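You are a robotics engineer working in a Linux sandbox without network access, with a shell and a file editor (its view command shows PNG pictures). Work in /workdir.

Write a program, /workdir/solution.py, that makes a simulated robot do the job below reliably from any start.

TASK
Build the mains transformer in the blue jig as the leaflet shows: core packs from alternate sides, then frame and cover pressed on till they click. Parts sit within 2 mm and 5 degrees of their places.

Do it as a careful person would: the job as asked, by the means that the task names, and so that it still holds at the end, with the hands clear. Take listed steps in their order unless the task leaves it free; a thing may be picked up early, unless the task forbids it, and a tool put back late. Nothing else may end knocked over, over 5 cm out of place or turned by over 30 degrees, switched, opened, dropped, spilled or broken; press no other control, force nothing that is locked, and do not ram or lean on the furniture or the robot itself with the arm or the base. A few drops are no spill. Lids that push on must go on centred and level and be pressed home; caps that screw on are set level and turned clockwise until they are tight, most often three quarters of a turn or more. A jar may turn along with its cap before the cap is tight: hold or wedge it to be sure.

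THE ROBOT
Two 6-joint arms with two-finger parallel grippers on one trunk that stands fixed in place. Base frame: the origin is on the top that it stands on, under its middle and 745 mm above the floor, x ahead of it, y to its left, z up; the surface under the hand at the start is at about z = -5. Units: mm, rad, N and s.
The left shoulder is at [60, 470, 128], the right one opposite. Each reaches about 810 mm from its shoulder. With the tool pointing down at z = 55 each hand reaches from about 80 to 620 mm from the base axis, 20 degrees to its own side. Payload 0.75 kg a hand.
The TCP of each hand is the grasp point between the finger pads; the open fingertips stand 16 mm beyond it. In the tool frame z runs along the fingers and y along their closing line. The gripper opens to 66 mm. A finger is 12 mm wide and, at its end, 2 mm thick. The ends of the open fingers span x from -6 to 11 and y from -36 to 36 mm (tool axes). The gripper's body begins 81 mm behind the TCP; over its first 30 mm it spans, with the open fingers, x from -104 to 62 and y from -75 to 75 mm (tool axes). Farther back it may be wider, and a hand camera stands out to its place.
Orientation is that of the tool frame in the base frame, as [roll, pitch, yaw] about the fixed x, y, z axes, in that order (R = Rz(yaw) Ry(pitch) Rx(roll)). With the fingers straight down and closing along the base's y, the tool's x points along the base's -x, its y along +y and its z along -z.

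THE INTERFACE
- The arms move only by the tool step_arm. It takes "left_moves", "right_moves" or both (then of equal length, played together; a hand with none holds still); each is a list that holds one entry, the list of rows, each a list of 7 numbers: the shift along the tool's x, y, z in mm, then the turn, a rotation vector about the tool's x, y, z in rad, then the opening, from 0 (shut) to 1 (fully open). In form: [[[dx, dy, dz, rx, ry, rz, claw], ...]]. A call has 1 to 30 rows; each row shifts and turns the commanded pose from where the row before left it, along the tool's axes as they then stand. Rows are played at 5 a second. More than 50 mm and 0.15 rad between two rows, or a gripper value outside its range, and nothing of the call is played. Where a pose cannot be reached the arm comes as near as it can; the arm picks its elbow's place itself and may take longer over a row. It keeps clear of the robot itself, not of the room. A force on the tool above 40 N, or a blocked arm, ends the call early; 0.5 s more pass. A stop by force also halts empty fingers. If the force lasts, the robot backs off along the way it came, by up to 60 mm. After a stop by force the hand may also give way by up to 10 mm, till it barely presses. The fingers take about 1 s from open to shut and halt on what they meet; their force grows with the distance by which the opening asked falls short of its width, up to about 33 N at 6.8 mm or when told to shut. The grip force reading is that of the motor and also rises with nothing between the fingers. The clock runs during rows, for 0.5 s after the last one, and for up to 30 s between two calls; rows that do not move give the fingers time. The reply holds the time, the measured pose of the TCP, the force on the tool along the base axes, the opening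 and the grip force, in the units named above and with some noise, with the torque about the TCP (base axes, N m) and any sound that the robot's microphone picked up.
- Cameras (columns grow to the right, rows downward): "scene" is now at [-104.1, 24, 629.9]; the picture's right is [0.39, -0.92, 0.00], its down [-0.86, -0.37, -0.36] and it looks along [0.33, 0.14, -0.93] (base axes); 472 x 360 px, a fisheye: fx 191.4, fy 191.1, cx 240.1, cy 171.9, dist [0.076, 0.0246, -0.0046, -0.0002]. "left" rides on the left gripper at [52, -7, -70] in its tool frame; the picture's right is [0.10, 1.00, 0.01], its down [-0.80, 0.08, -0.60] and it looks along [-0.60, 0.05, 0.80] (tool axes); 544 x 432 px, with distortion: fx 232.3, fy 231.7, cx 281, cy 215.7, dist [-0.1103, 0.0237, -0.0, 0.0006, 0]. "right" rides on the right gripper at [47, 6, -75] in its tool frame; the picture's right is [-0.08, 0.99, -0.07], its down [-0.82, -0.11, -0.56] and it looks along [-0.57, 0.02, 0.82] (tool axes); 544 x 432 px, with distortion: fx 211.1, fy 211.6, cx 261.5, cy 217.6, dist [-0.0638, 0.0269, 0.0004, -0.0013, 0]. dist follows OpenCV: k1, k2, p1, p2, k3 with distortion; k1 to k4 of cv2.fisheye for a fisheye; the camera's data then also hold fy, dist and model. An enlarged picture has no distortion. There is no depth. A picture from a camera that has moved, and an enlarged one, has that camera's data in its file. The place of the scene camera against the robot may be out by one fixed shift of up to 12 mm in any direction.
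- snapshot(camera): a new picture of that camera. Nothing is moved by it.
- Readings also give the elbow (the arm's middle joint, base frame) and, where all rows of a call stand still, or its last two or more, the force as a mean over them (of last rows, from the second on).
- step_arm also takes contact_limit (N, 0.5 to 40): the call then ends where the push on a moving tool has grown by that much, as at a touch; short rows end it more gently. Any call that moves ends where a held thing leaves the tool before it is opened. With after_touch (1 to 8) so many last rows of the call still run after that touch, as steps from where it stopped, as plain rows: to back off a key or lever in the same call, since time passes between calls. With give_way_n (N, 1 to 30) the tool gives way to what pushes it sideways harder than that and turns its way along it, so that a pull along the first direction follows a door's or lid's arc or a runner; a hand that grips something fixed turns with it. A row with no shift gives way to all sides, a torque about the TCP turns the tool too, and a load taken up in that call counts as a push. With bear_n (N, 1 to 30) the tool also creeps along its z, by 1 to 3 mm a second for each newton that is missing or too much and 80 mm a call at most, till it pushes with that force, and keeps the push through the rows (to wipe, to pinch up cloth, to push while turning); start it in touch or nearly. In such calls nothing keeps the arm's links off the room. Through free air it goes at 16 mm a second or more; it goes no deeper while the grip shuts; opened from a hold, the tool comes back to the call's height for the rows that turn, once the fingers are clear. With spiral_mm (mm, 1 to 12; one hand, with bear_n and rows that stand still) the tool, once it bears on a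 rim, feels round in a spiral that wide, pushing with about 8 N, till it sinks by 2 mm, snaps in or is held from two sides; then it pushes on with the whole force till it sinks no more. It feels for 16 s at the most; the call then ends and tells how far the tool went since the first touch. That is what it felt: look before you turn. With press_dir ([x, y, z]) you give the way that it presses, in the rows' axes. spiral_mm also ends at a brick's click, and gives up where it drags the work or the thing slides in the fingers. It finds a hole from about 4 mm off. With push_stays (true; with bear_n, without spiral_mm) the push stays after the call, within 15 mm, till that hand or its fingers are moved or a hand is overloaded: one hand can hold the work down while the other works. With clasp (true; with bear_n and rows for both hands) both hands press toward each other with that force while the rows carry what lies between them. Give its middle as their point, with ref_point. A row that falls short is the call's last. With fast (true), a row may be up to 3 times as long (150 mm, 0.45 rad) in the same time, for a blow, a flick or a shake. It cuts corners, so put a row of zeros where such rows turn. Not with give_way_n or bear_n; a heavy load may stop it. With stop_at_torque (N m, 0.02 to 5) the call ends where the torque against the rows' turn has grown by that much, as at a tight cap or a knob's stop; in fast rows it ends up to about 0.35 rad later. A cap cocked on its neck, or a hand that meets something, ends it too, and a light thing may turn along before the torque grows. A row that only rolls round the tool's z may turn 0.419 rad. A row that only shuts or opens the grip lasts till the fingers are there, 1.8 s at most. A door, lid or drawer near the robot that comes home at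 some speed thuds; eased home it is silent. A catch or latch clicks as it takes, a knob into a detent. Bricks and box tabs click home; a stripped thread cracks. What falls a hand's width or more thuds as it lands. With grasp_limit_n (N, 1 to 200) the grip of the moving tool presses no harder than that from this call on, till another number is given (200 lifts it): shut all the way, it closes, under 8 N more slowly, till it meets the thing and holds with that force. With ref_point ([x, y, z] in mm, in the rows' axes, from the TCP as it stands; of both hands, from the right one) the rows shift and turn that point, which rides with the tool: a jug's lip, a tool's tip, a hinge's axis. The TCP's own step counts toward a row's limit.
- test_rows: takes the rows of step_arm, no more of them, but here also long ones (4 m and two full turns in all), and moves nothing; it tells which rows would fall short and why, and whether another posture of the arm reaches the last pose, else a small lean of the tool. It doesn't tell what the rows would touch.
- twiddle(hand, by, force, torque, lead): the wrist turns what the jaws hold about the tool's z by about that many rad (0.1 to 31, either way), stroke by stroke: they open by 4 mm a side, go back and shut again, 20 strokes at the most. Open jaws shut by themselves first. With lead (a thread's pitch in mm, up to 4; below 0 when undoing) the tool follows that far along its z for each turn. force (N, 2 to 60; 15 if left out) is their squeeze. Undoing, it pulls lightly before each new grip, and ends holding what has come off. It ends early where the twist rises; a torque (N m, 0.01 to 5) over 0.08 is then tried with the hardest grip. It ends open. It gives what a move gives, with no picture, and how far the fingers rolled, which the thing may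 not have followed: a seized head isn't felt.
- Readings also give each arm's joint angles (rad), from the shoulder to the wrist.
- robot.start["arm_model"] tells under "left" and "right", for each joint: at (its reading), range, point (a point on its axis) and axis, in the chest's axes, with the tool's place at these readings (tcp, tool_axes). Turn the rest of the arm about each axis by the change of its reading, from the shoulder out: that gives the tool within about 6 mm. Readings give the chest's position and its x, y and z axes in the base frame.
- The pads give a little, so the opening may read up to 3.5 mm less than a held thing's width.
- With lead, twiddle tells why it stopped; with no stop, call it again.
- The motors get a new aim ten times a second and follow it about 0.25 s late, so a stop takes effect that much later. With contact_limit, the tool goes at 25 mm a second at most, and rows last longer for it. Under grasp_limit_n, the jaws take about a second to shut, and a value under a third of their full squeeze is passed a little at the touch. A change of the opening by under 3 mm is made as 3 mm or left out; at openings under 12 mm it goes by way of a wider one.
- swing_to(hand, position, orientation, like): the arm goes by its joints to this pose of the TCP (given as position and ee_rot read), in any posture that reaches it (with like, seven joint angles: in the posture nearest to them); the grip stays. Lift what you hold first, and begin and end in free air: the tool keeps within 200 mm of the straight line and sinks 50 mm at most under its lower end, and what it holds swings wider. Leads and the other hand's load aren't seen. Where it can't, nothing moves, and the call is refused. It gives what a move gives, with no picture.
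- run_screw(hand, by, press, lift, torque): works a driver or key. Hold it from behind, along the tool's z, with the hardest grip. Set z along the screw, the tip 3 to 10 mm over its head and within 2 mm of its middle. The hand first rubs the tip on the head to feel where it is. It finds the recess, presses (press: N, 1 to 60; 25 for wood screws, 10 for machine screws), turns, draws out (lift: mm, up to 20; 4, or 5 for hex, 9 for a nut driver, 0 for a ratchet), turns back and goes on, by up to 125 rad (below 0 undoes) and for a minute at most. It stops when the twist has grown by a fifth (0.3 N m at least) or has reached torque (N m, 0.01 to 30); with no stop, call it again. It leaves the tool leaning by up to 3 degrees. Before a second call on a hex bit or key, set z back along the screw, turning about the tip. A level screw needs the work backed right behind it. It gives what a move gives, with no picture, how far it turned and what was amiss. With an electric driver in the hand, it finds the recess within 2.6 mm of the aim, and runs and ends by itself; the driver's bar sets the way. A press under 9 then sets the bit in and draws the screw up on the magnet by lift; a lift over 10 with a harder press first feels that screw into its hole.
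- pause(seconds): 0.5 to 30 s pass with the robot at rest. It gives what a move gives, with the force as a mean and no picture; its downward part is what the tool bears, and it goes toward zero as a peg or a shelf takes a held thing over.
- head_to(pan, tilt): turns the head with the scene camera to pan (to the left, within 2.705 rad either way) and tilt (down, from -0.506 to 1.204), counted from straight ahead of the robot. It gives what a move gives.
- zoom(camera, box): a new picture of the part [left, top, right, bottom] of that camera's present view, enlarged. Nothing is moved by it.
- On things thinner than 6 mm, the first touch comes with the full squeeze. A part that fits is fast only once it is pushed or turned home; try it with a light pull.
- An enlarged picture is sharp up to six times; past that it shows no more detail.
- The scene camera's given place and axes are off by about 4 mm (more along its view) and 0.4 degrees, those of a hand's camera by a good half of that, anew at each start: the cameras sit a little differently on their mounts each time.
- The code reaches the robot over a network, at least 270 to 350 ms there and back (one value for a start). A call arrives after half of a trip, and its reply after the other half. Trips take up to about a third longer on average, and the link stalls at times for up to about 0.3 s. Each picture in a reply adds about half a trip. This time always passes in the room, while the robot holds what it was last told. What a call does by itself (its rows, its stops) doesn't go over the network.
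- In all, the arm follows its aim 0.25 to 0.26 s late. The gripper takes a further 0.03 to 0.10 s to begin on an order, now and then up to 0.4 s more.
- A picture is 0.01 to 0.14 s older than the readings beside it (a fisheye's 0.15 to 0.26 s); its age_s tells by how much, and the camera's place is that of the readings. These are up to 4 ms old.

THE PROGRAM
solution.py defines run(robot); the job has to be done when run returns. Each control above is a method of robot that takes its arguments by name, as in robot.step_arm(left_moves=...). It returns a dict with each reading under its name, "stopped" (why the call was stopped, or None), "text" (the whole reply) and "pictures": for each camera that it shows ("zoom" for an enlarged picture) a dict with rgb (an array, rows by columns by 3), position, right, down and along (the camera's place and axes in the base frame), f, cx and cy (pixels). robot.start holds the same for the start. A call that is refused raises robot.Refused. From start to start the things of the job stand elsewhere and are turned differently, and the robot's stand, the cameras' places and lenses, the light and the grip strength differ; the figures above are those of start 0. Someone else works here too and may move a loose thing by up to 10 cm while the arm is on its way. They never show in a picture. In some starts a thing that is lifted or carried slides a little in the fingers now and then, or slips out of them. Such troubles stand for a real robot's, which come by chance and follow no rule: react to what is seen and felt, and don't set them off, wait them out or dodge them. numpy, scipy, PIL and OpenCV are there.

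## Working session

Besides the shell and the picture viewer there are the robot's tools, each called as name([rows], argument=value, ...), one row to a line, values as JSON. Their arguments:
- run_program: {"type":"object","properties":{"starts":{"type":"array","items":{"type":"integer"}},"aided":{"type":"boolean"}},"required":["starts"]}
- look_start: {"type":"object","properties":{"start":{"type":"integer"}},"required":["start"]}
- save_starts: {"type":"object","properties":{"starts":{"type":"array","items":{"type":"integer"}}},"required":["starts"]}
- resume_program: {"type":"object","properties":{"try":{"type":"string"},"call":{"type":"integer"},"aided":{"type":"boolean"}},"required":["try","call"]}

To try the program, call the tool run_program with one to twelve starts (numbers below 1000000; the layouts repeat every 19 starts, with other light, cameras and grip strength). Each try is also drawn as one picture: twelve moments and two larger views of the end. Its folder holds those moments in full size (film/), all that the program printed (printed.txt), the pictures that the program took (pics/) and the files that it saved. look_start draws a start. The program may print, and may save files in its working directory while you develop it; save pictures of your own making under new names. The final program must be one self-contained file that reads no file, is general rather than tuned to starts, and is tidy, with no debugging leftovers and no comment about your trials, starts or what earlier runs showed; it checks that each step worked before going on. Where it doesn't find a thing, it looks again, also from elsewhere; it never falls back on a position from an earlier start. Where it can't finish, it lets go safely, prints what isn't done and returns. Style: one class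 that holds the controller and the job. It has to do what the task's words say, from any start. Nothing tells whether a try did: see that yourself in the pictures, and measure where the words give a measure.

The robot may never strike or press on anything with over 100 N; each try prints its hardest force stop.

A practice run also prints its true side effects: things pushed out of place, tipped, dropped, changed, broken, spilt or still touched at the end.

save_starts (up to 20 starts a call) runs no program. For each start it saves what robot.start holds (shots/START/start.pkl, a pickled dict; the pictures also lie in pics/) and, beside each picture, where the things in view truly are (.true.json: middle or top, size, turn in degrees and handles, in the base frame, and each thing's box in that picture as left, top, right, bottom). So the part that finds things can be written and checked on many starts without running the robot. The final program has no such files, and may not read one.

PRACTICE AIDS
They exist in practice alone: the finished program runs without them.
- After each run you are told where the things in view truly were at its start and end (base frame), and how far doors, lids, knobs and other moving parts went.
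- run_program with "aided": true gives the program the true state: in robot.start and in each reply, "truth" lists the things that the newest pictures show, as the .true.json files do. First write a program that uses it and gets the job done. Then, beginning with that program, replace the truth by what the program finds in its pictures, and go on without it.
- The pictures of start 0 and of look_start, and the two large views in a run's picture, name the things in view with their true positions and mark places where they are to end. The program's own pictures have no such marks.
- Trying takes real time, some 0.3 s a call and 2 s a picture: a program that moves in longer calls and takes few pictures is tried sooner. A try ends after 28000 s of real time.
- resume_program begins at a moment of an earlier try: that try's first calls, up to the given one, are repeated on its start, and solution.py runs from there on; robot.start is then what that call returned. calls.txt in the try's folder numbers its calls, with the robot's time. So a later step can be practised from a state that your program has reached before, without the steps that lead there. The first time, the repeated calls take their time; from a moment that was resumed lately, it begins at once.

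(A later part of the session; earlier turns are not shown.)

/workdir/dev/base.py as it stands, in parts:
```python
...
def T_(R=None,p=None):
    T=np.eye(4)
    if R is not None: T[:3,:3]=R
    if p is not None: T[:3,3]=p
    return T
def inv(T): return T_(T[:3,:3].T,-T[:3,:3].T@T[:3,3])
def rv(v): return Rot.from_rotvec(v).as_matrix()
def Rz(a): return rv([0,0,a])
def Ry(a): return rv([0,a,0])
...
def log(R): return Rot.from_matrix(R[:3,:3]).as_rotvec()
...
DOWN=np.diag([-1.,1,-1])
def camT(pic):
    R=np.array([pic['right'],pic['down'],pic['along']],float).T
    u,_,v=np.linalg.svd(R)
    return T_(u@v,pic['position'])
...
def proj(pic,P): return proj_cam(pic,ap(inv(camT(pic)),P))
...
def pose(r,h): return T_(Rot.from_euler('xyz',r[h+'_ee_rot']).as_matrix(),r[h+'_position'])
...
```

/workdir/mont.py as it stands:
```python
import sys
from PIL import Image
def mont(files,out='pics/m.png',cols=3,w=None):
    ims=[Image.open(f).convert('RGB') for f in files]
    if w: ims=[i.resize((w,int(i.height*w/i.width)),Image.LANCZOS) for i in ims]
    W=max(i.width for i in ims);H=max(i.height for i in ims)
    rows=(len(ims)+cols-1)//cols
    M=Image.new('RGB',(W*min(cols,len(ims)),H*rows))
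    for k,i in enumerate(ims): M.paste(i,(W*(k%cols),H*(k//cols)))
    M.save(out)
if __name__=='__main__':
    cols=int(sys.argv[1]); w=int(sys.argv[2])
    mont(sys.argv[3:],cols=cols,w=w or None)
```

```bash
cd /workdir/dev && cat >> base.py <<'E'
AB={'mains coil':'coil','e-shaped core pack':'E','straight core pack':'I','clamp frame':'frame','terminal cover':'cover'}
def truth(s):
    T={}
    for c in ('scene','left','right'):
        for t in json.load(open(f'/workdir/shots/{s}/pics/000_{c}.true.json'))['things']:
            T[(t['name'],tuple(t['centre']))]=t
    return [t for k,t in sorted(T.items())]
def start(s): return pickle.load(open(f'/workdir/shots/{s}/start.pkl','rb'))
E
python3 - <<'E'
from base import *
for s in (0,19,38,6,25,8,27):
    d=start(s)
    print(s,'L',d['left_position'],'R',d['right_position'],'head',d['head pan, tilt'])
    print('   ',' '.join(f"{AB.get(t['name'],t['name'])}({t['centre'][0]:.0f},{t['centre'][1]:.0f},{t['centre'][2]:.0f};{t['yaw']:.0f}{'' if t['tilt']==0 else ' T%s'%t['tilt']})" for t in truth(s)))
for s in range(39):
    d=start(s); T={AB.get(t['name']):t for t in truth(s)}
    o=''
    for h in('left','right'):
        p=d['pictures'][h]; C=inv(pose(d,h))@camT(p)
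        o+=f" | {np.round(C[:3,3]).astype(int)} {np.round(C[:3,2],2)} f{p['f']:.0f} {p['rgb'].shape[:2]} {p.get('model')}"
    print(s,[T[k]['size'][1] for k in('E','frame')],T['coil']['size'][2],T['coil']['foot_top_z'][0],max(t['tilt'] for t in truth(s)),o, d['pictures']['scene']['rgb'].shape[:2])
E
```

```text
0 L [301.5, 428.4, 317.8] R [286.2, 4.2, 210.3] head [0.405, 1.201]
    frame(124,-189,13;32) E(-143,-128,13;28) E(-100,-210,13;28) E(-75,-79,13;-104) E(-21,-169,13;28) coil(338,232,23;157) short pack rest(253,115,2;33) I(200,116,13;123) I(241,66,13;152) I(282,155,13;-83) I(306,115,13;123) cover(243,409,3;55)
19 L [317.7, 441.4, 244.0] R [286.2, 8.9, 210.3] head [-0.037, 1.131]
    frame(124,-189,13;32) E(-143,-128,13;28) E(-100,-210,13;28) E(-75,-79,13;-104) E(-21,-169,13;28) coil(338,232,23;157) short pack rest(253,115,2;33) I(200,116,13;123) I(241,66,13;152) I(282,155,13;-83) I(306,115,13;123) cover(243,409,3;55)
38 L [369.5, 397.8, 272.0] R [394.3, -469.8, 201.9] head [0.133, 1.201]
    frame(125,-189,13;32) E(-143,-128,13;28) E(-100,-210,13;28) E(-75,-79,13;-104) E(-21,-169,13;28) coil(337,232,23;157) short pack rest(253,116,2;33) I(200,116,13;123) I(241,66,13;152) I(282,155,13;-83) I(306,115,13;123) cover(243,409,3;55)
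6 L [360.8, 210.0, 217.5] R [276.5, -77.1, 217.0] head [-0.047, 1.145]
    frame(-48,150,18;2) E(290,365,16;57) E(354,418,16;-136) E(355,293,16;-136) E(417,353,16;-136) leaflet(442,133,136;-126) long pack rest(356,357,6;-136) coil(128,197,29;-57) short pack rest(121,-28,6;-110) I(80,-59,17;-20) I(109,21,17;-20) I(133,-78,17;-20) I(163,2,17;-20) cover(289,-110,7;-115)
25 L [343.5, 239.2, 253.7] R [271.8, -95.1, 264.4] head [-0.154, 1.03]
    frame(-48,150,18;2) E(290,365,16;57) E(354,418,16;-136) E(355,293,16;-136) E(417,353,16;-136) leaflet(442,133,136;-126) long pack rest(356,357,6;-136) coil(128,197,29;-57) short pack rest(121,-28,6;-110) I(80,-59,17;-20) I(109,21,17;-20) I(133,-78,17;-20) I(163,2,17;-20) cover(289,-110,7;-115)
8 L [342.2, 82.0, 208.0] R [370.4, -190.5, 209.2] head [-0.546, 1.14]
    frame(59,-284,10;61) E(-241,-187,10;28) E(-198,-282,10;167) E(-178,-130,10;123) E(-123,-226,10;28) coil(242,180,20;170) short pack rest(245,-44,-1;64) I(202,-69,10;154) I(238,7,10;154) I(252,-94,10;154) I(303,-22,10;-41) cover(138,-131,0;141)
27 L [339.2, 94.6, 208.2] R [309.9, -168.7, 250.2] head [-0.113, 1.201]
    frame(59,-284,10;61) E(-241,-187,10;28) E(-198,-282,10;167) E(-178,-130,10;123) E(-123,-226,10;28) coil(242,180,20;170) short pack rest(245,-44,-1;64) I(202,-69,10;154) I(238,7,10;154) I(252,-94,10;154) I(303,-22,10;-41) cover(138,-131,0;141)
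0 [54.0, 54.0] 56.0 -5.0 0  | [ 52  -6 -70] [-0.6   0.05  0.8 ] f232 (432, 544) radial | [ 48   5 -75] [-0.57  0.02  0.82] f211 (432, 544) radial (360, 472)
1 [57.0, 57.0] 59.0 0.0 0  | [ 48  -4 -75] [-0.63  0.11  0.77] f216 (432, 544) radial | [ 47   0 -71] [-0.57 -0.02  0.82] f282 (432, 544) radial (360, 472)
2 [53.0, 53.0] 55.0 -1.0 0  | [ 51  -2 -71] [-0.61  0.11  0.79] f215 (432, 544) radial | [ 54  -2 -75] [-0.54  0.01  0.84] f230 (432, 544) radial (360, 472)
3 [56.0, 56.0] 58.0 -7.0 0  | [ 48  -5 -74] [-0.62  0.05  0.78] f216 (432, 544) radial | [ 47   7 -70] [-0.64  0.01  0.77] f201 (432, 544) radial (360, 472)
4 [50.0, 50.0] 52.0 -2.0 0  | [ 42  -6 -70] [-0.56  0.02  0.83] f221 (432, 544) radial | [ 47   4 -71] [-0.55  0.01  0.84] f268 (432, 544) radial (360, 472)
5 [54.0, 54.0] 56.0 -9.0 0  | [ 43   2 -70] [-0.58  0.03  0.81] f256 (432, 544) radial | [ 48   2 -75] [-0.52  0.03  0.85] f237 (432, 544) radial (360, 472)
6 [58.0, 58.0] 60.0 -1.0 0  | [ 49   3 -74] [-0.58 -0.01  0.82] f250 (432, 544) radial | [ 48   0 -75] [-0.51 -0.06  0.86] f221 (432, 544) radial (360, 472)
7 [51.0, 51.0] 53.0 -9.0 0  | [ 48  -5 -73] [-0.57 -0.02  0.82] f212 (432, 544) radial | [ 51   4 -72] [-0.63 -0.07  0.77] f221 (432, 544) radial (360, 472)
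8 [52.0, 52.0] 54.0 -7.0 0  | [ 50  -5 -76] [-0.5   0.08  0.86] f210 (432, 544) radial | [ 50  -1 -72] [-0.64 -0.01  0.77] f210 (432, 544) radial (360, 472)
9 [58.0, 58.0] 60.0 -1.0 0  | [ 48  -1 -75] [-0.62  0.09  0.78] f260 (432, 544) radial | [ 49  -3 -72] [-0.6   0.02  0.8 ] f240 (432, 544) radial (360, 472)
10 [57.0, 57.0] 59.0 -8.0 0  | [ 45   1 -72] [-0.5   0.03  0.86] f238 (432, 544) radial | [ 51   3 -71] [-0.51 -0.03  0.86] f201 (432, 544) radial (360, 472)
11 [51.0, 51.0] 53.0 -4.0 0  | [ 46  -1 -73] [-0.62  0.07  0.78] f228 (432, 544) radial | [ 53  -3 -73] [-0.54 -0.04  0.84] f203 (432, 544) radial (360, 472)
12 [56.0, 56.0] 58.0 -5.0 0  | [ 51  -2 -72] [-0.5   0.01  0.86] f227 (432, 544) radial | [ 50  -3 -75] [-0.57  0.03  0.82] f244 (432, 544) radial (360, 472)
13 [54.0, 54.0] 56.0 -9.0 0  | [ 44   3 -72] [-0.64  0.07  0.77] f299 (432, 544) radial | [ 52   6 -72] [-0.63  0.02  0.77] f203 (432, 544) radial (360, 472)
14 [55.0, 55.0] 58.0 -2.0 0  | [ 48  -1 -74] [-0.62  0.03  0.79] f233 (432, 544) radial | [ 49  -3 -75] [-0.62 -0.08  0.78] f247 (432, 544) radial (360, 472)
15 [55.0, 55.0] 57.0 -4.0 0  | [ 49  -3 -71] [-0.55  0.1   0.83] f208 (432, 544) radial | [ 47   1 -71] [-0.51 -0.01  0.86] f219 (432, 544) radial (360, 472)
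16 [50.0, 50.0] 52.0 -9.0 0  | [ 56   3 -76] [-0.55 -0.    0.83] f222 (432, 544) radial | [ 53   2 -74] [-0.54  0.01  0.84] f242 (432, 544) radial (360, 472)
17 [56.0, 56.0] 58.0 -4.0 0  | [ 53  -8 -76] [-0.52 -0.01  0.85] f245 (432, 544) radial | [ 44   5 -70] [-0.6   0.02  0.8 ] f227 (432, 544) radial (360, 472)
18 [52.0, 52.0] 54.0 -3.0 0  | [ 43  -1 -70] [-0.6  0.   0.8] f228 (432, 544) radial | [ 58   4 -76] [-0.63 -0.02  0.78] f235 (432, 544) radial (360, 472)
19 [54.0, 54.0] 56.0 -5.0 0  | [ 48  -5 -74] [-0.62  0.02  0.79] f251 (432, 544) radial | [ 53   0 -72] [-0.52 -0.1   0.85] f251 (432, 544) radial (360, 472)
20 [57.0, 57.0] 59.0 0.0 0  | [ 47  -2 -74] [-0.63  0.05  0.77] f272 (432, 544) radial | [ 49  -1 -75] [-0.54 -0.02  0.84] f236 (432, 544) radial (360, 472)
21 [53.0, 53.0] 55.0 -1.0 0  | [ 54   0 -75] [-0.51  0.05  0.86] f223 (432, 544) radial | [ 51  -4 -76] [-0.52 -0.03  0.86] f228 (432, 544) radial (360, 472)
22 [56.0, 56.0] 58.0 -7.0 0  | [ 49   2 -75] [-0.61  0.09  0.79] f215 (432, 544) radial | [ 50   2 -72] [-0.51 -0.1   0.85] f208 (432, 544) radial (360, 472)
23 [50.0, 50.0] 52.0 -2.0 0  | [ 47   2 -75] [-0.57  0.02  0.82] f283 (432, 544) radial | [ 47  -2 -71] [-0.53 -0.05  0.85] f203 (432, 544) radial (360, 472)
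24 [54.0, 54.0] 56.0 -9.0 0  | [ 48  -1 -71] [-0.52  0.08  0.85] f247 (432, 544) radial | [ 48   3 -74] [-0.6   0.01  0.8 ] f215 (432, 544) radial (360, 472)
25 [58.0, 58.0] 60.0 -1.0 0  | [ 54  -2 -74] [-0.56  0.07  0.83] f274 (432, 544) radial | [ 49  -1 -73] [-0.54 -0.09  0.84] f228 (432, 544) radial (360, 472)
26 [51.0, 51.0] 53.0 -9.0 0  | [ 49  -6 -72] [-0.51  0.03  0.86] f231 (432, 544) radial | [ 48  -3 -74] [-0.53 -0.04  0.84] f260 (432, 544) radial (360, 472)
27 [52.0, 52.0] 54.0 -7.0 0  | [ 47   1 -72] [-0.5   0.07  0.86] f227 (432, 544) radial | [ 48   7 -74] [-0.51 -0.02  0.86] f200 (432, 544) radial (360, 472)
28 [58.0, 58.0] 60.0 -1.0 0  | [ 48   4 -73] [-0.61 -0.01  0.79] f213 (432, 544) radial | [ 46   0 -70] [-0.54 -0.09  0.84] f216 (432, 544) radial (360, 472)
29 [57.0, 57.0] 59.0 -8.0 0  | [ 47   2 -74] [-0.63 -0.    0.78] f252 (432, 544) radial | [ 51   2 -73] [-0.59 -0.03  0.81] f282 (432, 544) radial (360, 472)
30 [51.0, 51.0] 53.0 -4.0 0  | [ 43  -6 -70] [-0.51  0.04  0.86] f217 (432, 544) radial | [ 49  -1 -73] [-0.52 -0.06  0.85] f247 (432, 544) radial (360, 472)
31 [56.0, 56.0] 58.0 -5.0 0  | [ 50  -5 -71] [-0.61  0.03  0.79] f238 (432, 544) radial | [ 47   2 -74] [-0.56 -0.06  0.83] f228 (432, 544) radial (360, 472)
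32 [54.0, 54.0] 56.0 -9.0 0  | [ 48  -4 -71] [-0.63  0.08  0.77] f234 (432, 544) radial | [ 47   5 -70] [-0.6  -0.1   0.79] f266 (432, 544) radial (360, 472)
33 [55.0, 55.0] 58.0 -2.0 0  | [ 50  -2 -70] [-0.61  0.01  0.79] f231 (432, 544) radial | [ 55   2 -74] [-0.57 -0.    0.82] f217 (432, 544) radial (360, 472)
34 [55.0, 55.0] 57.0 -4.0 0  | [ 47  -5 -74] [-0.61  0.08  0.79] f229 (432, 544) radial | [ 48   6 -75] [-0.62 -0.1   0.78] f229 (432, 544) radial (360, 472)
35 [50.0, 50.0] 52.0 -9.0 0  | [ 53  -5 -74] [-0.61 -0.03  0.79] f206 (432, 544) radial | [ 48   2 -74] [-0.52 -0.04  0.86] f269 (432, 544) radial (360, 472)
36 [56.0, 56.0] 58.0 -4.0 0  | [ 46  -4 -72] [-0.55  0.1   0.83] f222 (432, 544) radial | [ 57  -4 -74] [-0.58 -0.04  0.81] f216 (432, 544) radial (360, 472)
37 [52.0, 52.0] 54.0 -3.0 0  | [ 48  -6 -72] [-0.63 -0.01  0.78] f228 (432, 544) radial | [ 51   6 -73] [-0.58 -0.03  0.81] f224 (432, 544) radial (360, 472)
38 [54.0, 54.0] 56.0 -5.0 0  | [ 51  -4 -74] [-0.61  0.06  0.79] f220 (432, 544) radial | [ 47   6 -76] [-0.64 -0.06  0.77] f219 (432, 544) radial (360, 472)
```

```bash
cd /workdir/dev && cat > rob.py <<'E'
from base import *
import time
class Rob:
    def __init__(s,robot):
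        s.robot=robot; s.r=robot.start; s.log=[]
        s.cmd={h:pose(s.r,h) for h in('left','right')}
        s.claw={h:1. for h in s.cmd}
    def upd(s,r):
        s.r=r; s.log.append(('move',{k:v for k,v in r.items() if k!='pictures'},{h:s.cmd[h].copy() for h in s.cmd}))
        if r['stopped']: print('STOP',r['stopped'])
        ex=[l for l in r['text'].split('\n') if not l.startswith(('time','left_','right_','chest','head','left joints','right joints'))]
        if ex: print('TXT',ex)
        return r
    def rows(s,A,B,claw,step=30,turn=.12,n=None):
        D=inv(A)@B; w=log(D); d=B[:3,3]-A[:3,3]
        n=n or max(1,int(np.ceil(max(np.linalg.norm(d)/step,np.linalg.norm(w)/turn))))
        return [[*map(float,(A[:3,:3]@rv(w*i/n)).T@d/n),*map(float,w/n),float(claw)] for i in range(n)]
    def go(s,h,T,claw=None,still=0,step=30,n=None,**kw):
        if claw is not None: s.claw[h]=claw
        rows=s.rows(s.cmd[h],T,s.claw[h],step,n=n)+[[0]*6+[s.claw[h]]]*still
        s.cmd[h]=T.copy()
        for i in range(0,len(rows),30): s.upd(s.robot.step_arm(**{h+'_moves':[rows[i:i+30]]},**kw))
        return s.r
    def pose(s,h): return pose(s.r,h)
    def err(s,h):
        P=s.pose(h);C=s.cmd[h]
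        return np.r_[P[:3,3]-C[:3,3],np.degrees(log(P[:3,:3]@C[:3,:3].T))]
    def snap(s,c,tag=''):
        r=s.robot.snapshot(camera=c); p=r['pictures'][c]
        s.log.append(('pic',c,tag,p,{k:v for k,v in s.r.items() if k!='pictures'},r.get('truth'))); return p
    def zoom(s,c,box,tag=''):
        r=s.robot.zoom(camera=c,box=[int(round(b)) for b in box]); p=r['pictures']['zoom']
        s.log.append(('pic',c,tag,p,{k:v for k,v in s.r.items() if k!='pictures'},r.get('truth'))); return p
    def zoom_at(s,c,pic,P,rad,tag=''):
        u=proj(pic,P); k=rad*pic['f']/np.linalg.norm(np.array(P)-pic['position'])
        H,W=pic['rgb'].shape[:2]
        return s.zoom(c,[max(0,u[0]-k),max(0,u[1]-k),min(W,u[0]+k),min(H,u[1]+k)],tag)
    def dump(s): pickle.dump(s.log,open('log.pkl','wb'))
def down(x,y,z,yaw,pitch=0): return T_(Rz(np.radians(yaw))@DOWN@Ry(np.radians(pitch)),[x,y,z])
np.set_printoptions(precision=2,suppress=True,linewidth=160)
E
cat > ../solution.py <<'E'
import sys; sys.path.insert(0,'/workdir/dev')
from rob import *
def run(robot):
    b=Rob(robot)
    try:
        sc=b.snap('scene')
        b.zoom_at('scene',sc,[110,-18,10],110,'jig')
        b.zoom_at('scene',sc,[286,4,290],150,'grip')
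        b.go('left',down(330,300,260,-90,-60)); print(b.err('left'))
        p=b.snap('left','grip'); 
        b.zoom_at('left',p,[286,4,290],150,'grip')
        b.zoom_at('left',p,[286,4,240],60,'grip')
        h='right'
        for T in (down(200,-80,150,50),down(150,-20,130,50),down(135,-5,70,50)):
            b.go(h,T); print(b.err(h), b.r[h+'_force'])
            p=b.snap(h,'jig')
        for ax in range(3):
            for sg in (1,-1):
                for i in range(8):
                    T=b.cmd[h].copy(); T[ax,3]+=sg*1.0; b.go(h,T); print(ax,sg,b.pose(h)[:3,3],b.err(h),b.r[h+'_force'],b.r[h+'_joint angles'])
    finally: b.dump()
E
```

```text
(no output)
```

run_program(starts=[0], aided=true)

```text
start 0: the program ran to its end; ended at 62 s after 61 calls; force stops 0; side effects: none; picture: runs/006_start0/film.png
truly, at the start (base frame, mm): mains coil middle [338.0, 232.0, 23.0], turned 157.0 degrees; e-shaped core pack middle [-100.0, -210.0, 13.0], turned 28.0 degrees; straight core pack middle [241.0, 66.0, 13.0], turned 152.0 degrees; e-shaped core pack middle [-21.0, -169.0, 13.0], turned 28.0 degrees; straight core pack middle [306.0, 115.0, 13.0], turned 123.0 degrees; e-shaped core pack middle [-143.0, -128.0, 13.0], turned 28.0 degrees; straight core pack middle [200.0, 116.0, 13.0], turned 123.0 degrees; e-shaped core pack middle [-75.0, -79.0, 13.0], turned -104.0 degrees; straight core pack middle [282.0, 155.0, 13.0], turned -83.0 degrees; clamp frame middle [124.0, -189.0, 13.0], turned 32.0 degrees; terminal cover middle [243.0, 409.0, 3.0], turned 55.0 degrees; short pack rest middle [253.0, 115.0, 2.0], turned 33.0 degrees
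truly, at the end (base frame, mm): mains coil middle [338.0, 232.0, 23.0], turned 157.0 degrees; e-shaped core pack middle [-100.0, -210.0, 13.0], turned 28.0 degrees; straight core pack middle [241.0, 66.0, 13.0], turned 152.0 degrees; e-shaped core pack middle [-21.0, -169.0, 13.0], turned 28.0 degrees; straight core pack middle [306.0, 115.0, 13.0], turned 123.0 degrees; e-shaped core pack middle [-143.0, -128.0, 13.0], turned 28.0 degrees; straight core pack middle [200.0, 116.0, 13.0], turned 123.0 degrees; e-shaped core pack middle [-75.0, -79.0, 13.0], turned -104.0 degrees; straight core pack middle [282.0, 155.0, 13.0], turned -83.0 degrees; clamp frame middle [124.0, -189.0, 13.0], turned 32.0 degrees; terminal cover middle [243.0, 409.0, 3.0], turned 55.0 degrees; short pack rest middle [253.0, 115.0, 2.0], turned 33.0 degrees; long pack rest middle [-84.0, -149.0, 2.0], turned 28.0 degrees; leaflet middle [-189.0, 127.0, 134.0], turned 40.0 degrees
0.1   0.01 -0.43 -0.12] [1.2, 5.5, 0.7] [1.407, 0.48, 0.0, 1.421, -0.007, 1.241, 0.538]
1 -1 [138.7  -2.   68.8] [ 3.7   1.   -1.2  -0.11 -0.4  -0.12] [0.9, 5.4, 0.2] [1.407, 0.48, 0.0, 1.426, -0.007, 1.237, 0.538]
1 -1 [138.3  -3.3  67. ] [ 3.3   0.7  -3.   -0.32 -0.38 -0.06] [1.8, 8.2, -0.1] [1.407, 0.48, 0.0, 1.431, -0.007, 1.236, 0.538]
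1 -1 [138.1  -4.9  64.6] [ 3.1   0.1  -5.4  -0.57 -0.32 -0.12] [2.4, 9.2, -0.7] [1.407, 0.48, 0.0, 1.44, -0.007, 1.232, 0.538]
2 1 [138.1  -5.3  64.6] [ 3.1  -0.3  -6.4  -0.68 -0.37 -0.12] [0.6, 6.7, -3.0] [1.407, 0.48, 0.0, 1.44, -0.007, 1.234, 0.538]
2 1 [138.2  -5.6  65.6] [ 3.2  -0.6  -6.4  -0.68 -0.37 -0.12] [2.1, 6.2, -2.7] [1.407, 0.478, 0.0, 1.44, -0.007, 1.236, 0.538]
2 1 [138.   -5.7  66.3] [ 3.   -0.7  -6.7  -0.68 -0.37 -0.12] [1.6, 6.9, -2.3] [1.407, 0.476, 0.0, 1.44, -0.007, 1.237, 0.538]
2 1 [137.8  -6.2  67.4] [ 2.8  -1.2  -6.6  -0.68 -0.37 -0.12] [2.3, 6.6, -2.4] [1.408, 0.473, 0.0, 1.44, -0.007, 1.239, 0.538]
2 1 [137.8  -6.8  67.2] [ 2.8  -1.8  -7.8  -0.85 -0.3  -0.12] [1.2, 3.7, -3.2] [1.408, 0.473, 0.0, 1.44, -0.007, 1.243, 0.538]
2 1 [137.7  -7.5  68. ] [ 2.7  -2.5  -8.   -0.94 -0.23 -0.11] [0.7, 3.5, -2.8] [1.408, 0.473, 0.0, 1.44, -0.007, 1.246, 0.538]
2 1 [137.6  -8.   68. ] [ 2.6  -3.   -9.   -1.1  -0.24 -0.06] [0.5, 1.8, -3.8] [1.408, 0.473, 0.0, 1.44, -0.007, 1.248, 0.538]
2 1 [137.5  -8.   68.9] [ 2.5  -3.   -9.1  -1.1  -0.24 -0.06] [1.5, 3.0, -2.4] [1.408, 0.469, 0.0, 1.44, -0.007, 1.25, 0.538]
2 -1 [137.5  -8.   68.9] [ 2.5  -3.   -8.1  -1.1  -0.24 -0.06] [1.9, 3.4, -3.4] [1.408, 0.469, 0.0, 1.44, -0.007, 1.25, 0.538]
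2 -1 [137.5  -7.8  69. ] [ 2.5  -2.8  -7.   -0.98 -0.19 -0.06] [0.2, 2.7, -1.8] [1.408, 0.469, 0.0, 1.44, -0.007, 1.25, 0.538]
2 -1 [137.8  -7.3  69.1] [ 2.8  -2.3  -5.9  -0.77 -0.29 -0.12] [1.4, 5.6, -1.2] [1.408, 0.469, 0.0, 1.44, -0.007, 1.246, 0.538]
2 -1 [137.8  -7.   69.1] [ 2.8  -2.   -4.9  -0.77 -0.29 -0.12] [1.0, 1.6, -2.4] [1.407, 0.469, 0.0, 1.44, -0.007, 1.244, 0.538]
2 -1 [138.   -5.9  69.2] [ 3.   -0.9  -3.8  -0.4  -0.3  -0.12] [2.5, 6.5, 0.1] [1.408, 0.469, 0.0, 1.44, -0.007, 1.239, 0.538]
2 -1 [138.1  -5.4  69.2] [ 3.1  -0.4  -2.8  -0.32 -0.38 -0.12] [0.4, 6.4, -0.4] [1.407, 0.469, 0.0, 1.44, -0.007, 1.236, 0.538]
2 -1 [138.  -5.  69.] [ 3.    0.   -2.   -0.16 -0.36 -0.12] [1.1, 5.5, 0.6] [1.407, 0.469, 0.0, 1.44, -0.007, 1.234, 0.538]
2 -1 [138.1  -4.6  69. ] [ 3.1   0.4  -1.   -0.07 -0.44 -0.12] [0.7, 5.0, 0.2] [1.407, 0.469, 0.0, 1.44, -0.007, 1.232, 0.538]
```

```bash
cd /workdir && head -38 runs/006_start0/printed.txt | cut -c1-150; ls runs/006_start0/pics/*.png; python3 mont.py 3 0 $(ls runs/006_start0/pics/*.png | tail -n +5)
```

```text
[ 1.3   2.8   1.    0.7  -0.39  0.8 ]
[ 2.1   0.5  -2.8  -0.43 -0.06 -0.81] [2.8, 8.1, 0.7]
[ 0.6  -3.7   1.7   0.09 -0.34  0.22] [-1.5, -7.7, -2.1]
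[ 3.6   1.    6.8   0.76 -0.52  0.11] [0.9, 0.8, 2.0]
0 1 [138.6  -3.8  76.7] [ 2.6   1.2   6.7   0.8  -0.56 -0.  ] [1.3, 1.5, 2.9] [1.407, 0.454, 0.0, 1.44, -0.007, 1.234, 0.534]
0 1 [138.6  -4.   76.4] [ 1.6   1.    6.4   0.76 -0.52 -0.  ] [0.2, -0.9, 2.5] [1.407, 0.456, 0.0, 1.44, -0.007, 1.234, 0.534]
0 1 [138.6  -4.3  75.1] [ 0.6   0.7   5.1   0.59 -0.54 -0.  ] [-0.4, 0.2, 3.0] [1.407, 0.457, 0.0, 1.44, -0.007, 1.234, 0.534]
0 1 [138.6  -4.2  75.1] [-0.4   0.8   5.1   0.68 -0.62 -0.  ] [-0.1, 0.8, 2.1] [1.407, 0.457, 0.0, 1.44, -0.007, 1.232, 0.534]
0 1 [138.6  -4.2  74.8] [-1.4   0.8   4.8   0.59 -0.54 -0.  ] [-1.0, -2.1, 1.8] [1.407, 0.457, 0.0, 1.44, -0.007, 1.232, 0.534]
0 1 [138.6  -4.2  74.8] [-2.4   0.8   4.8   0.59 -0.54  0.17] [-0.7, 0.1, 2.0] [1.407, 0.457, 0.0, 1.44, -0.007, 1.232, 0.532]
0 1 [139.4  -4.   74.3] [-2.6   1.    4.3   0.59 -0.54  0.17] [-0.8, -2.9, 1.3] [1.405, 0.459, 0.0, 1.44, -0.007, 1.232, 0.531]
0 1 [140.2  -4.2  74.4] [-2.8   0.8   4.4   0.59 -0.54  0.17] [-1.6, -2.6, 1.5] [1.403, 0.459, 0.0, 1.44, -0.007, 1.232, 0.529]
0 -1 [140.2  -4.2  74.3] [-1.8   0.8   4.3   0.59 -0.54  0.17] [-1.7, -4.0, 0.5] [1.403, 0.459, 0.0, 1.44, -0.007, 1.232, 0.529]
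0 -1 [140.2  -4.2  74.3] [-0.8   0.8   4.3   0.59 -0.54  0.17] [-1.1, -1.5, 1.4] [1.403, 0.459, 0.0, 1.44, -0.007, 1.232, 0.529]
0 -1 [140.2  -4.2  74.3] [ 0.2   0.8   4.3   0.59 -0.54  0.17] [-0.2, 1.6, 1.7] [1.403, 0.459, 0.0, 1.44, -0.007, 1.232, 0.529]
0 -1 [140.2  -4.2  74.3] [ 1.2   0.8   4.3   0.59 -0.54  0.17] [-0.2, 0.0, 1.6] [1.403, 0.459, 0.0, 1.44, -0.007, 1.232, 0.529]
0 -1 [140.2  -4.2  74.3] [ 2.2   0.8   4.3   0.59 -0.54  0.17] [0.9, 2.6, 1.8] [1.403, 0.459, 0.0, 1.44, -0.007, 1.232, 0.529]
0 -1 [140.1  -4.9  73.7] [ 3.1   0.1   3.7   0.47 -0.51 -0.  ] [1.0, 0.1, 2.0] [1.403, 0.459, 0.0, 1.442, -0.007, 1.232, 0.532]
0 -1 [140.1  -4.9  73.7] [ 4.1   0.1   3.7   0.47 -0.51 -0.  ] [1.1, 0.4, 2.1] [1.403, 0.459, 0.0, 1.442, -0.007, 1.232, 0.532]
0 -1 [138.8  -4.3  73.6] [ 3.8   0.7   3.6   0.47 -0.51 -0.  ] [1.9, 0.9, 2.6] [1.407, 0.459, 0.0, 1.442, -0.007, 1.23, 0.536]
1 1 [138.5  -4.4  73.6] [ 3.5  -0.4   3.6   0.47 -0.51 -0.  ] [-0.6, -3.3, 1.5] [1.407, 0.459, 0.0, 1.442, -0.007, 1.232, 0.536]
1 1 [138.4  -5.   72.7] [ 3.4  -2.    2.7   0.26 -0.49 -0.01] [0.1, -6.5, -0.4] [1.407, 0.461, 0.0, 1.442, -0.007, 1.234, 0.536]
1 1 [138.4  -5.   71.5] [ 3.4  -3.    1.5   0.1  -0.5  -0.01] [-0.8, -8.7, -0.3] [1.407, 0.464, 0.0, 1.44, -0.007, 1.234, 0.536]
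1 1 [138.7  -3.9  72.3] [ 3.7  -2.9   2.3   0.1  -0.5  -0.01] [-0.6, -8.6, -0.9] [1.407, 0.468, 0.0, 1.433, -0.007, 1.237, 0.536]
1 1 [138.9  -2.9  71.6] [ 3.9  -2.9   1.6   0.1  -0.5  -0.01] [-0.5, -7.3, -1.0] [1.407, 0.471, 0.0, 1.429, -0.007, 1.239, 0.536]
1 1 [138.8  -1.8  72. ] [ 3.8  -2.8   2.    0.1  -0.5  -0.01] [-1.1, -7.9, -0.7] [1.407, 0.475, 0.0, 1.422, -0.007, 1.243, 0.536]
1 1 [139.1  -0.7  71.6] [ 4.1  -2.7   1.6   0.1  -0.5  -0.01] [-0.7, -9.3, -0.2] [1.407, 0.478, 0.0, 1.417, -0.007, 1.243, 0.536]
1 1 [138.9  -0.2  72. ] [ 3.9  -3.2   2.    0.1  -0.5  -0.12] [-0.1, -8.9, 0.0] [1.407, 0.48, 0.0, 1.414, -0.007, 1.246, 0.538]
1 -1 [138.9  -0.2  72. ] [ 3.9  -2.2   2.    0.1  -0.5  -0.12] [-0.6, -9.0, -0.7] [1.407, 0.48, 0.0, 1.414, -0.007, 1.246, 0.538]
1 -1 [138.9  -0.2  72. ] [ 3.9  -1.2   2.    0.01 -0.43 -0.12] [1.1, -0.2, -0.2] [1.407, 0.48, 0.0, 1.414, -0.007, 1.246, 0.538]
1 -1 [139.    0.5  71.7] [ 4.    0.5   1.7   0.26 -0.49 -0.12] [-0.2, 3.8, 1.4] [1.407, 0.48, 0.0, 1.414, -0.007, 1.241, 0.538]
1 -1 [139.    0.5  71.7] [ 4.    1.5   1.7   0.31 -0.53 -0.12] [1.4, 3.4, 1.5] [1.407, 0.48, 0.0, 1.415, -0.007, 1.241, 0.538]
1 -1 [138.6  -1.2  70.1] [ 3.6   0.8   0.1   0.01 -0.43 -0.12] [1.2, 5.5, 0.7] [1.407, 0.48, 0.0, 1.421, -0.007, 1.241, 0.538]
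1 -1 [138.7  -2.   68.8] [ 3.7   1.   -1.2  -0.11 -0.4  -0.12] [0.9, 5.4, 0.2] [1.407, 0.48, 0.0, 1.426, -0.007, 1.237, 0.538]
1 -1 [138.3  -3.3  67. ] [ 3.3   0.7  -3.   -0.32 -0.38 -0.06] [1.8, 8.2, -0.1] [1.407, 0.48, 0.0, 1.431, -0.007, 1.236, 0.538]
1 -1 [138.1  -4.9  64.6] [ 3.1   0.1  -5.4  -0.57 -0.32 -0.12] [2.4, 9.2, -0.7] [1.407, 0.48, 0.0, 1.44, -0.007, 1.232, 0.538]
2 1 [138.1  -5.3  64.6] [ 3.1  -0.3  -6.4  -0.68 -0.37 -0.12] [0.6, 6.7, -3.0] [1.407, 0.48, 0.0, 1.44, -0.007, 1.234, 0.538]
2 1 [138.2  -5.6  65.6] [ 3.2  -0.6  -6.4  -0.68 -0.37 -0.12] [2.1, 6.2, -2.7] [1.407, 0.478, 0.0, 1.44, -0.007, 1.236, 0.538]
runs/006_start0/pics/000_left.png
runs/006_start0/pics/000_right.png
runs/006_start0/pics/000_scene.png
runs/006_start0/pics/001_scene.png
runs/006_start0/pics/002_zoom.png
runs/006_start0/pics/003_zoom.png
runs/006_start0/pics/006_left.png
runs/006_start0/pics/007_zoom.png
runs/006_start0/pics/008_zoom.png
runs/006_start0/pics/010_right.png
runs/006_start0/pics/013_right.png
runs/006_start0/pics/015_right.png
```

View /workdir/pics/m.png

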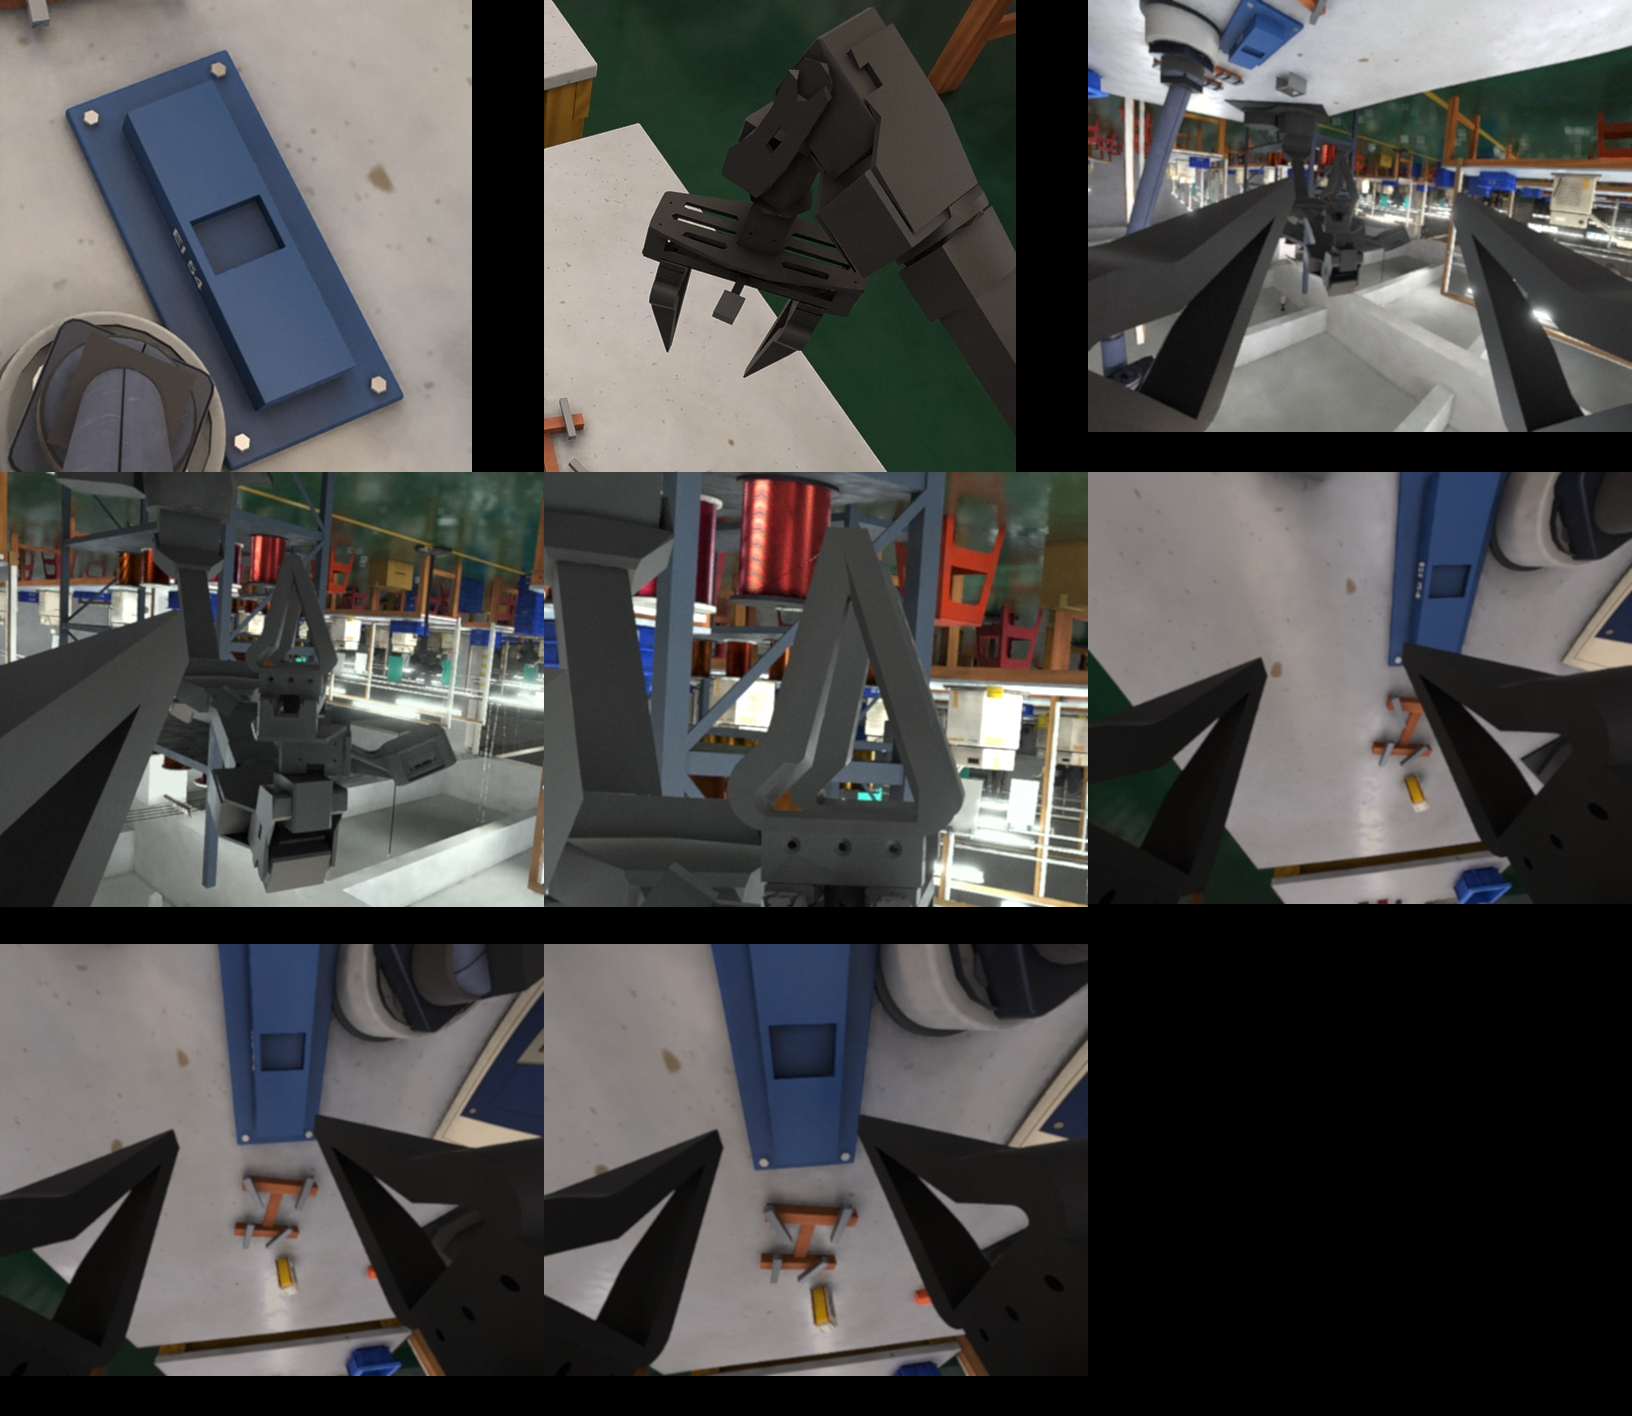

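```bash
cd /workdir/dev && cat >> rob.py <<'E'
def view(b,h,P,yaw,dist,elev,rad,tag,pitch=0):
    """camera at dist from P, looking along azimuth yaw, elev degrees below the horizon"""
    C=inv(pose(b.robot.start,h))@camT(b.robot.start['pictures'][h])
    T=down(0,0,0,yaw,pitch)
    e=np.radians(elev); a=np.radians(yaw)
    cp=np.array(P)-dist*np.array([np.cos(a)*np.cos(e),np.sin(a)*np.cos(e),-np.sin(e)])
    T[:3,3]=cp-T[:3,:3]@C[:3,3]
    print(tag,T[:3,3])
    up=b.cmd[h].copy(); up[2,3]=max(up[2,3],120); b.go(h,up)
    up=T.copy(); up[2,3]=max(up[2,3],120); b.go(h,up)
    b.go(h,T,still=2); print(b.err(h))
    p=b.snap(h,tag); b.zoom_at(h,p,P,rad,tag)
E
cat > ../solution.py <<'E'
import sys; sys.path.insert(0,'/workdir/dev')
from rob import *
def run(robot):
    b=Rob(robot)
    try:
        b.go('right',down(300,-250,200,0))
        view(b,'left',[338,232,23],-23,170,42,50,'coil')
        view(b,'left',[338,232,23],-70,170,45,50,'coil')
        view(b,'left',[338,232,23],-113,170,42,50,'coil')
        view(b,'left',[338,232,40],-113,130,85,40,'coil')
        view(b,'left',[243,409,3],-35,150,55,40,'cover')
        view(b,'right',[124,-189,13],32,170,45,55,'frame')
        view(b,'right',[124,-189,13],122,170,45,55,'frame')
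        view(b,'right',[124,-189,13],122,150,85,55,'frame')
        view(b,'right',[-100,-210,13],118,130,85,50,'E')
        view(b,'right',[-100,-210,13],160,150,55,50,'E')
    finally: b.dump()
E
python3 - <<'E'
from rob import *
L=pickle.load(open('../runs/006_start0/log.pkl','rb'))
am=start(0)['arm_model']
def fk(m,q):
    T=np.eye(4)
    for i in range(7):
        if i==2: continue
        a=np.array(m['axis'][i]);a/=np.linalg.norm(a);p=np.array(m['point'][i]);R=rv(a*(q[i]-m['at'][i]))
        T=T@T_(R,p-R@p)
    return T_(None,[0,0,128])@T@T_(np.array(m['tool_axes']).T,m['tcp'])
for l in [l for l in L if l[0]=='move'][:8]:
    for h in('left','right'):
        F=fk(am[h],l[1][h+'_joint angles']);P=pose(l[1],h)
        print(F[:3,3]-P[:3,3],np.degrees(log(F[:3,:3]@P[:3,:3].T)),end=' ')
    print()
for s in (0,1,2):
  for h in('left','right'):
    m=start(s)['arm_model'][h]
    T=np.eye(4);o=[]
    for i in range(7):
        if i==2: continue
        a=np.array(m['axis'][i]);a/=np.linalg.norm(a);p=np.array(m['point'][i]);R=rv(a*(0-m['at'][i]))
        o.append(f"{np.round(ap(T,p),1)}{np.round(T[:3,:3]@a,2)}")
        T=T@T_(R,p-R@p)
    if s==0: print(*o,sep='\n')
    print(fk(m,[0]*7)[:3].ravel())
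E
```

```text
[0.43 0.17 0.14] [ 0.1  -0.06  0.01] [-0.7   0.19  0.5 ] [ 0.02 -0.04  0.02] 
[ 0.07 -0.05  0.3 ] [-0.04 -0.14 -0.  ] [ 0.02 -0.16 -0.58] [-0.1   0.05 -0.04] 
[ 0.07 -0.05  0.3 ] [-0.04 -0.14 -0.  ] [-0.62  0.06  0.29] [-0.02  0.02  0.04] 
[ 0.07 -0.05  0.3 ] [-0.04 -0.14 -0.  ] [-0.25 -0.02  0.27] [-0.02 -0.01 -0.  ] 
[ 0.07 -0.05  0.3 ] [-0.04 -0.14 -0.  ] [-0.29 -0.41 -0.19] [-0.06  0.03  0.11] 
[ 0.07 -0.05  0.3 ] [-0.04 -0.14 -0.  ] [-0.3  -0.31 -0.84] [-0.13  0.01  0.12] 
[ 0.07 -0.05  0.3 ] [-0.04 -0.14 -0.  ] [-0.31 -0.06 -0.01] [-0.02  0.04  0.12] 
[ 0.07 -0.05  0.3 ] [-0.04 -0.14 -0.  ] [-0.25  0.23 -0.01] [0.01 0.1  0.12] 
[ 60. 470. -48.][ 0.  0. -1.]
[ 60. 470.   0.][0. 1. 0.]
[119.6 470.  300. ][ 0.  1. -0.]
[119.6 470.  500. ][ 0. -0. -1.]
[119.6 470.  600. ][ 0.  1. -0.]
[119.5 470.  704.7][ 0. -0. -1.]
[  1.     0.    -0.   119.39  -0.     1.     0.   469.96   0.    -0.     1.   927.72]
[  60. -470.  -48.][0. 0. 1.]
[  60. -470.    0.][-0.  1.  0.]
[ 119.5 -470.   300. ][-0.  1.  0.]
[ 119.5 -470.   500.1][-0. -0.  1.]
[ 119.5 -470.   600.1][-0.  1. -0.]
[ 119.5 -470.   704.8][-0.  0.  1.]
[   1.     -0.     -0.    119.38    0.      1.      0.   -469.96    0.     -0.      1.    927.83]
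[  1.     0.    -0.   119.43  -0.     1.    -0.   469.96   0.     0.     1.   927.88]
[   1.     -0.     -0.    119.59    0.      1.      0.   -469.94    0.      0.      1.    927.78]
[  1.     0.    -0.   119.64  -0.     1.     0.   470.04   0.    -0.     1.   927.9 ]
[   1.     -0.     -0.    119.55    0.      1.      0.   -470.01    0.     -0.      1.    927.77]
```

run_program(starts=[0], aided=true)

```text
start 0: the program ran to its end; ended at 64 s after 51 calls; force stops 0; side effects: none; picture: runs/007_start0/film.png
truly, at the start (base frame, mm): mains coil middle [338.0, 232.0, 23.0], turned 157.0 degrees; e-shaped core pack middle [-100.0, -210.0, 13.0], turned 28.0 degrees; straight core pack middle [241.0, 66.0, 13.0], turned 152.0 degrees; e-shaped core pack middle [-21.0, -169.0, 13.0], turned 28.0 degrees; straight core pack middle [306.0, 115.0, 13.0], turned 123.0 degrees; e-shaped core pack middle [-143.0, -128.0, 13.0], turned 28.0 degrees; straight core pack middle [200.0, 116.0, 13.0], turned 123.0 degrees; e-shaped core pack middle [-75.0, -79.0, 13.0], turned -104.0 degrees; straight core pack middle [282.0, 155.0, 13.0], turned -83.0 degrees; clamp frame middle [124.0, -189.0, 13.0], turned 32.0 degrees; terminal cover middle [243.0, 409.0, 3.0], turned 55.0 degrees; short pack rest middle [253.0, 115.0, 2.0], turned 33.0 degrees
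truly, at the end (base frame, mm): mains coil middle [338.0, 232.0, 23.0], turned 157.0 degrees; e-shaped core pack middle [-100.0, -210.0, 13.0], turned 28.0 degrees; straight core pack middle [241.0, 66.0, 13.0], turned 152.0 degrees; e-shaped core pack middle [-21.0, -169.0, 13.0], turned 28.0 degrees; e-shaped core pack middle [-143.0, -128.0, 13.0], turned 28.0 degrees; straight core pack middle [200.0, 116.0, 13.0], turned 123.0 degrees; e-shaped core pack middle [-75.0, -79.0, 13.0], turned -104.0 degrees; straight core pack middle [282.0, 155.0, 13.0], turned -83.0 degrees; clamp frame middle [124.0, -189.0, 13.0], turned 32.0 degrees; terminal cover middle [243.0, 409.0, 3.0], turned 55.0 degrees; long pack rest middle [-84.0, -149.0, 2.0], turned 28.0 degrees; short pack rest middle [253.0, 115.0, 2.0], turned 33.0 degrees; leaflet middle [-189.0, 127.0, 134.0], turned 40.0 degrees; small tray middle [-499.0, -160.0, 25.0], turned 15.0 degrees
coil [271.67 266.7   66.35]
[ 3.43  1.8   2.25  0.03 -0.45  0.28]
coil [320.24 298.42  72.8 ]
[ 0.66 -1.12  2.3  -0.1  -0.56 -0.16]
coil [372.7  298.33  66.35]
[ 0.9  -1.63  2.55  0.14 -0.41 -0.02]
coil [327.77 192.46  99.1 ]
[ 3.93  1.64  1.6   0.24 -0.45  0.09]
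cover [218.35 433.62  55.47]
[ 2.55 -1.32  2.73 -0.1  -0.49 -0.38]
frame [  64.99 -231.42   58.16]
[ 1.91  2.12  3.84  1.   -0.46  0.01]
frame [ 166.42 -248.01   58.16]
[-0.72  2.01  4.04  1.27 -0.73  0.07]
frame [ 109.65 -157.15   87.38]
[ 1.95  1.25  4.62  0.94 -0.53  0.01]
E [-112.92 -175.69   67.45]
[ 1.52  2.49  1.25  0.76 -0.8   0.4 ]
E [ -62.35 -218.7    60.82]
[-0.15  1.6   1.58  1.   -1.03  0.18]
```

```bash
cd /workdir && python3 mont.py 4 480 runs/007_start0/pics/*zoom.png
```

```text
(no output)
```

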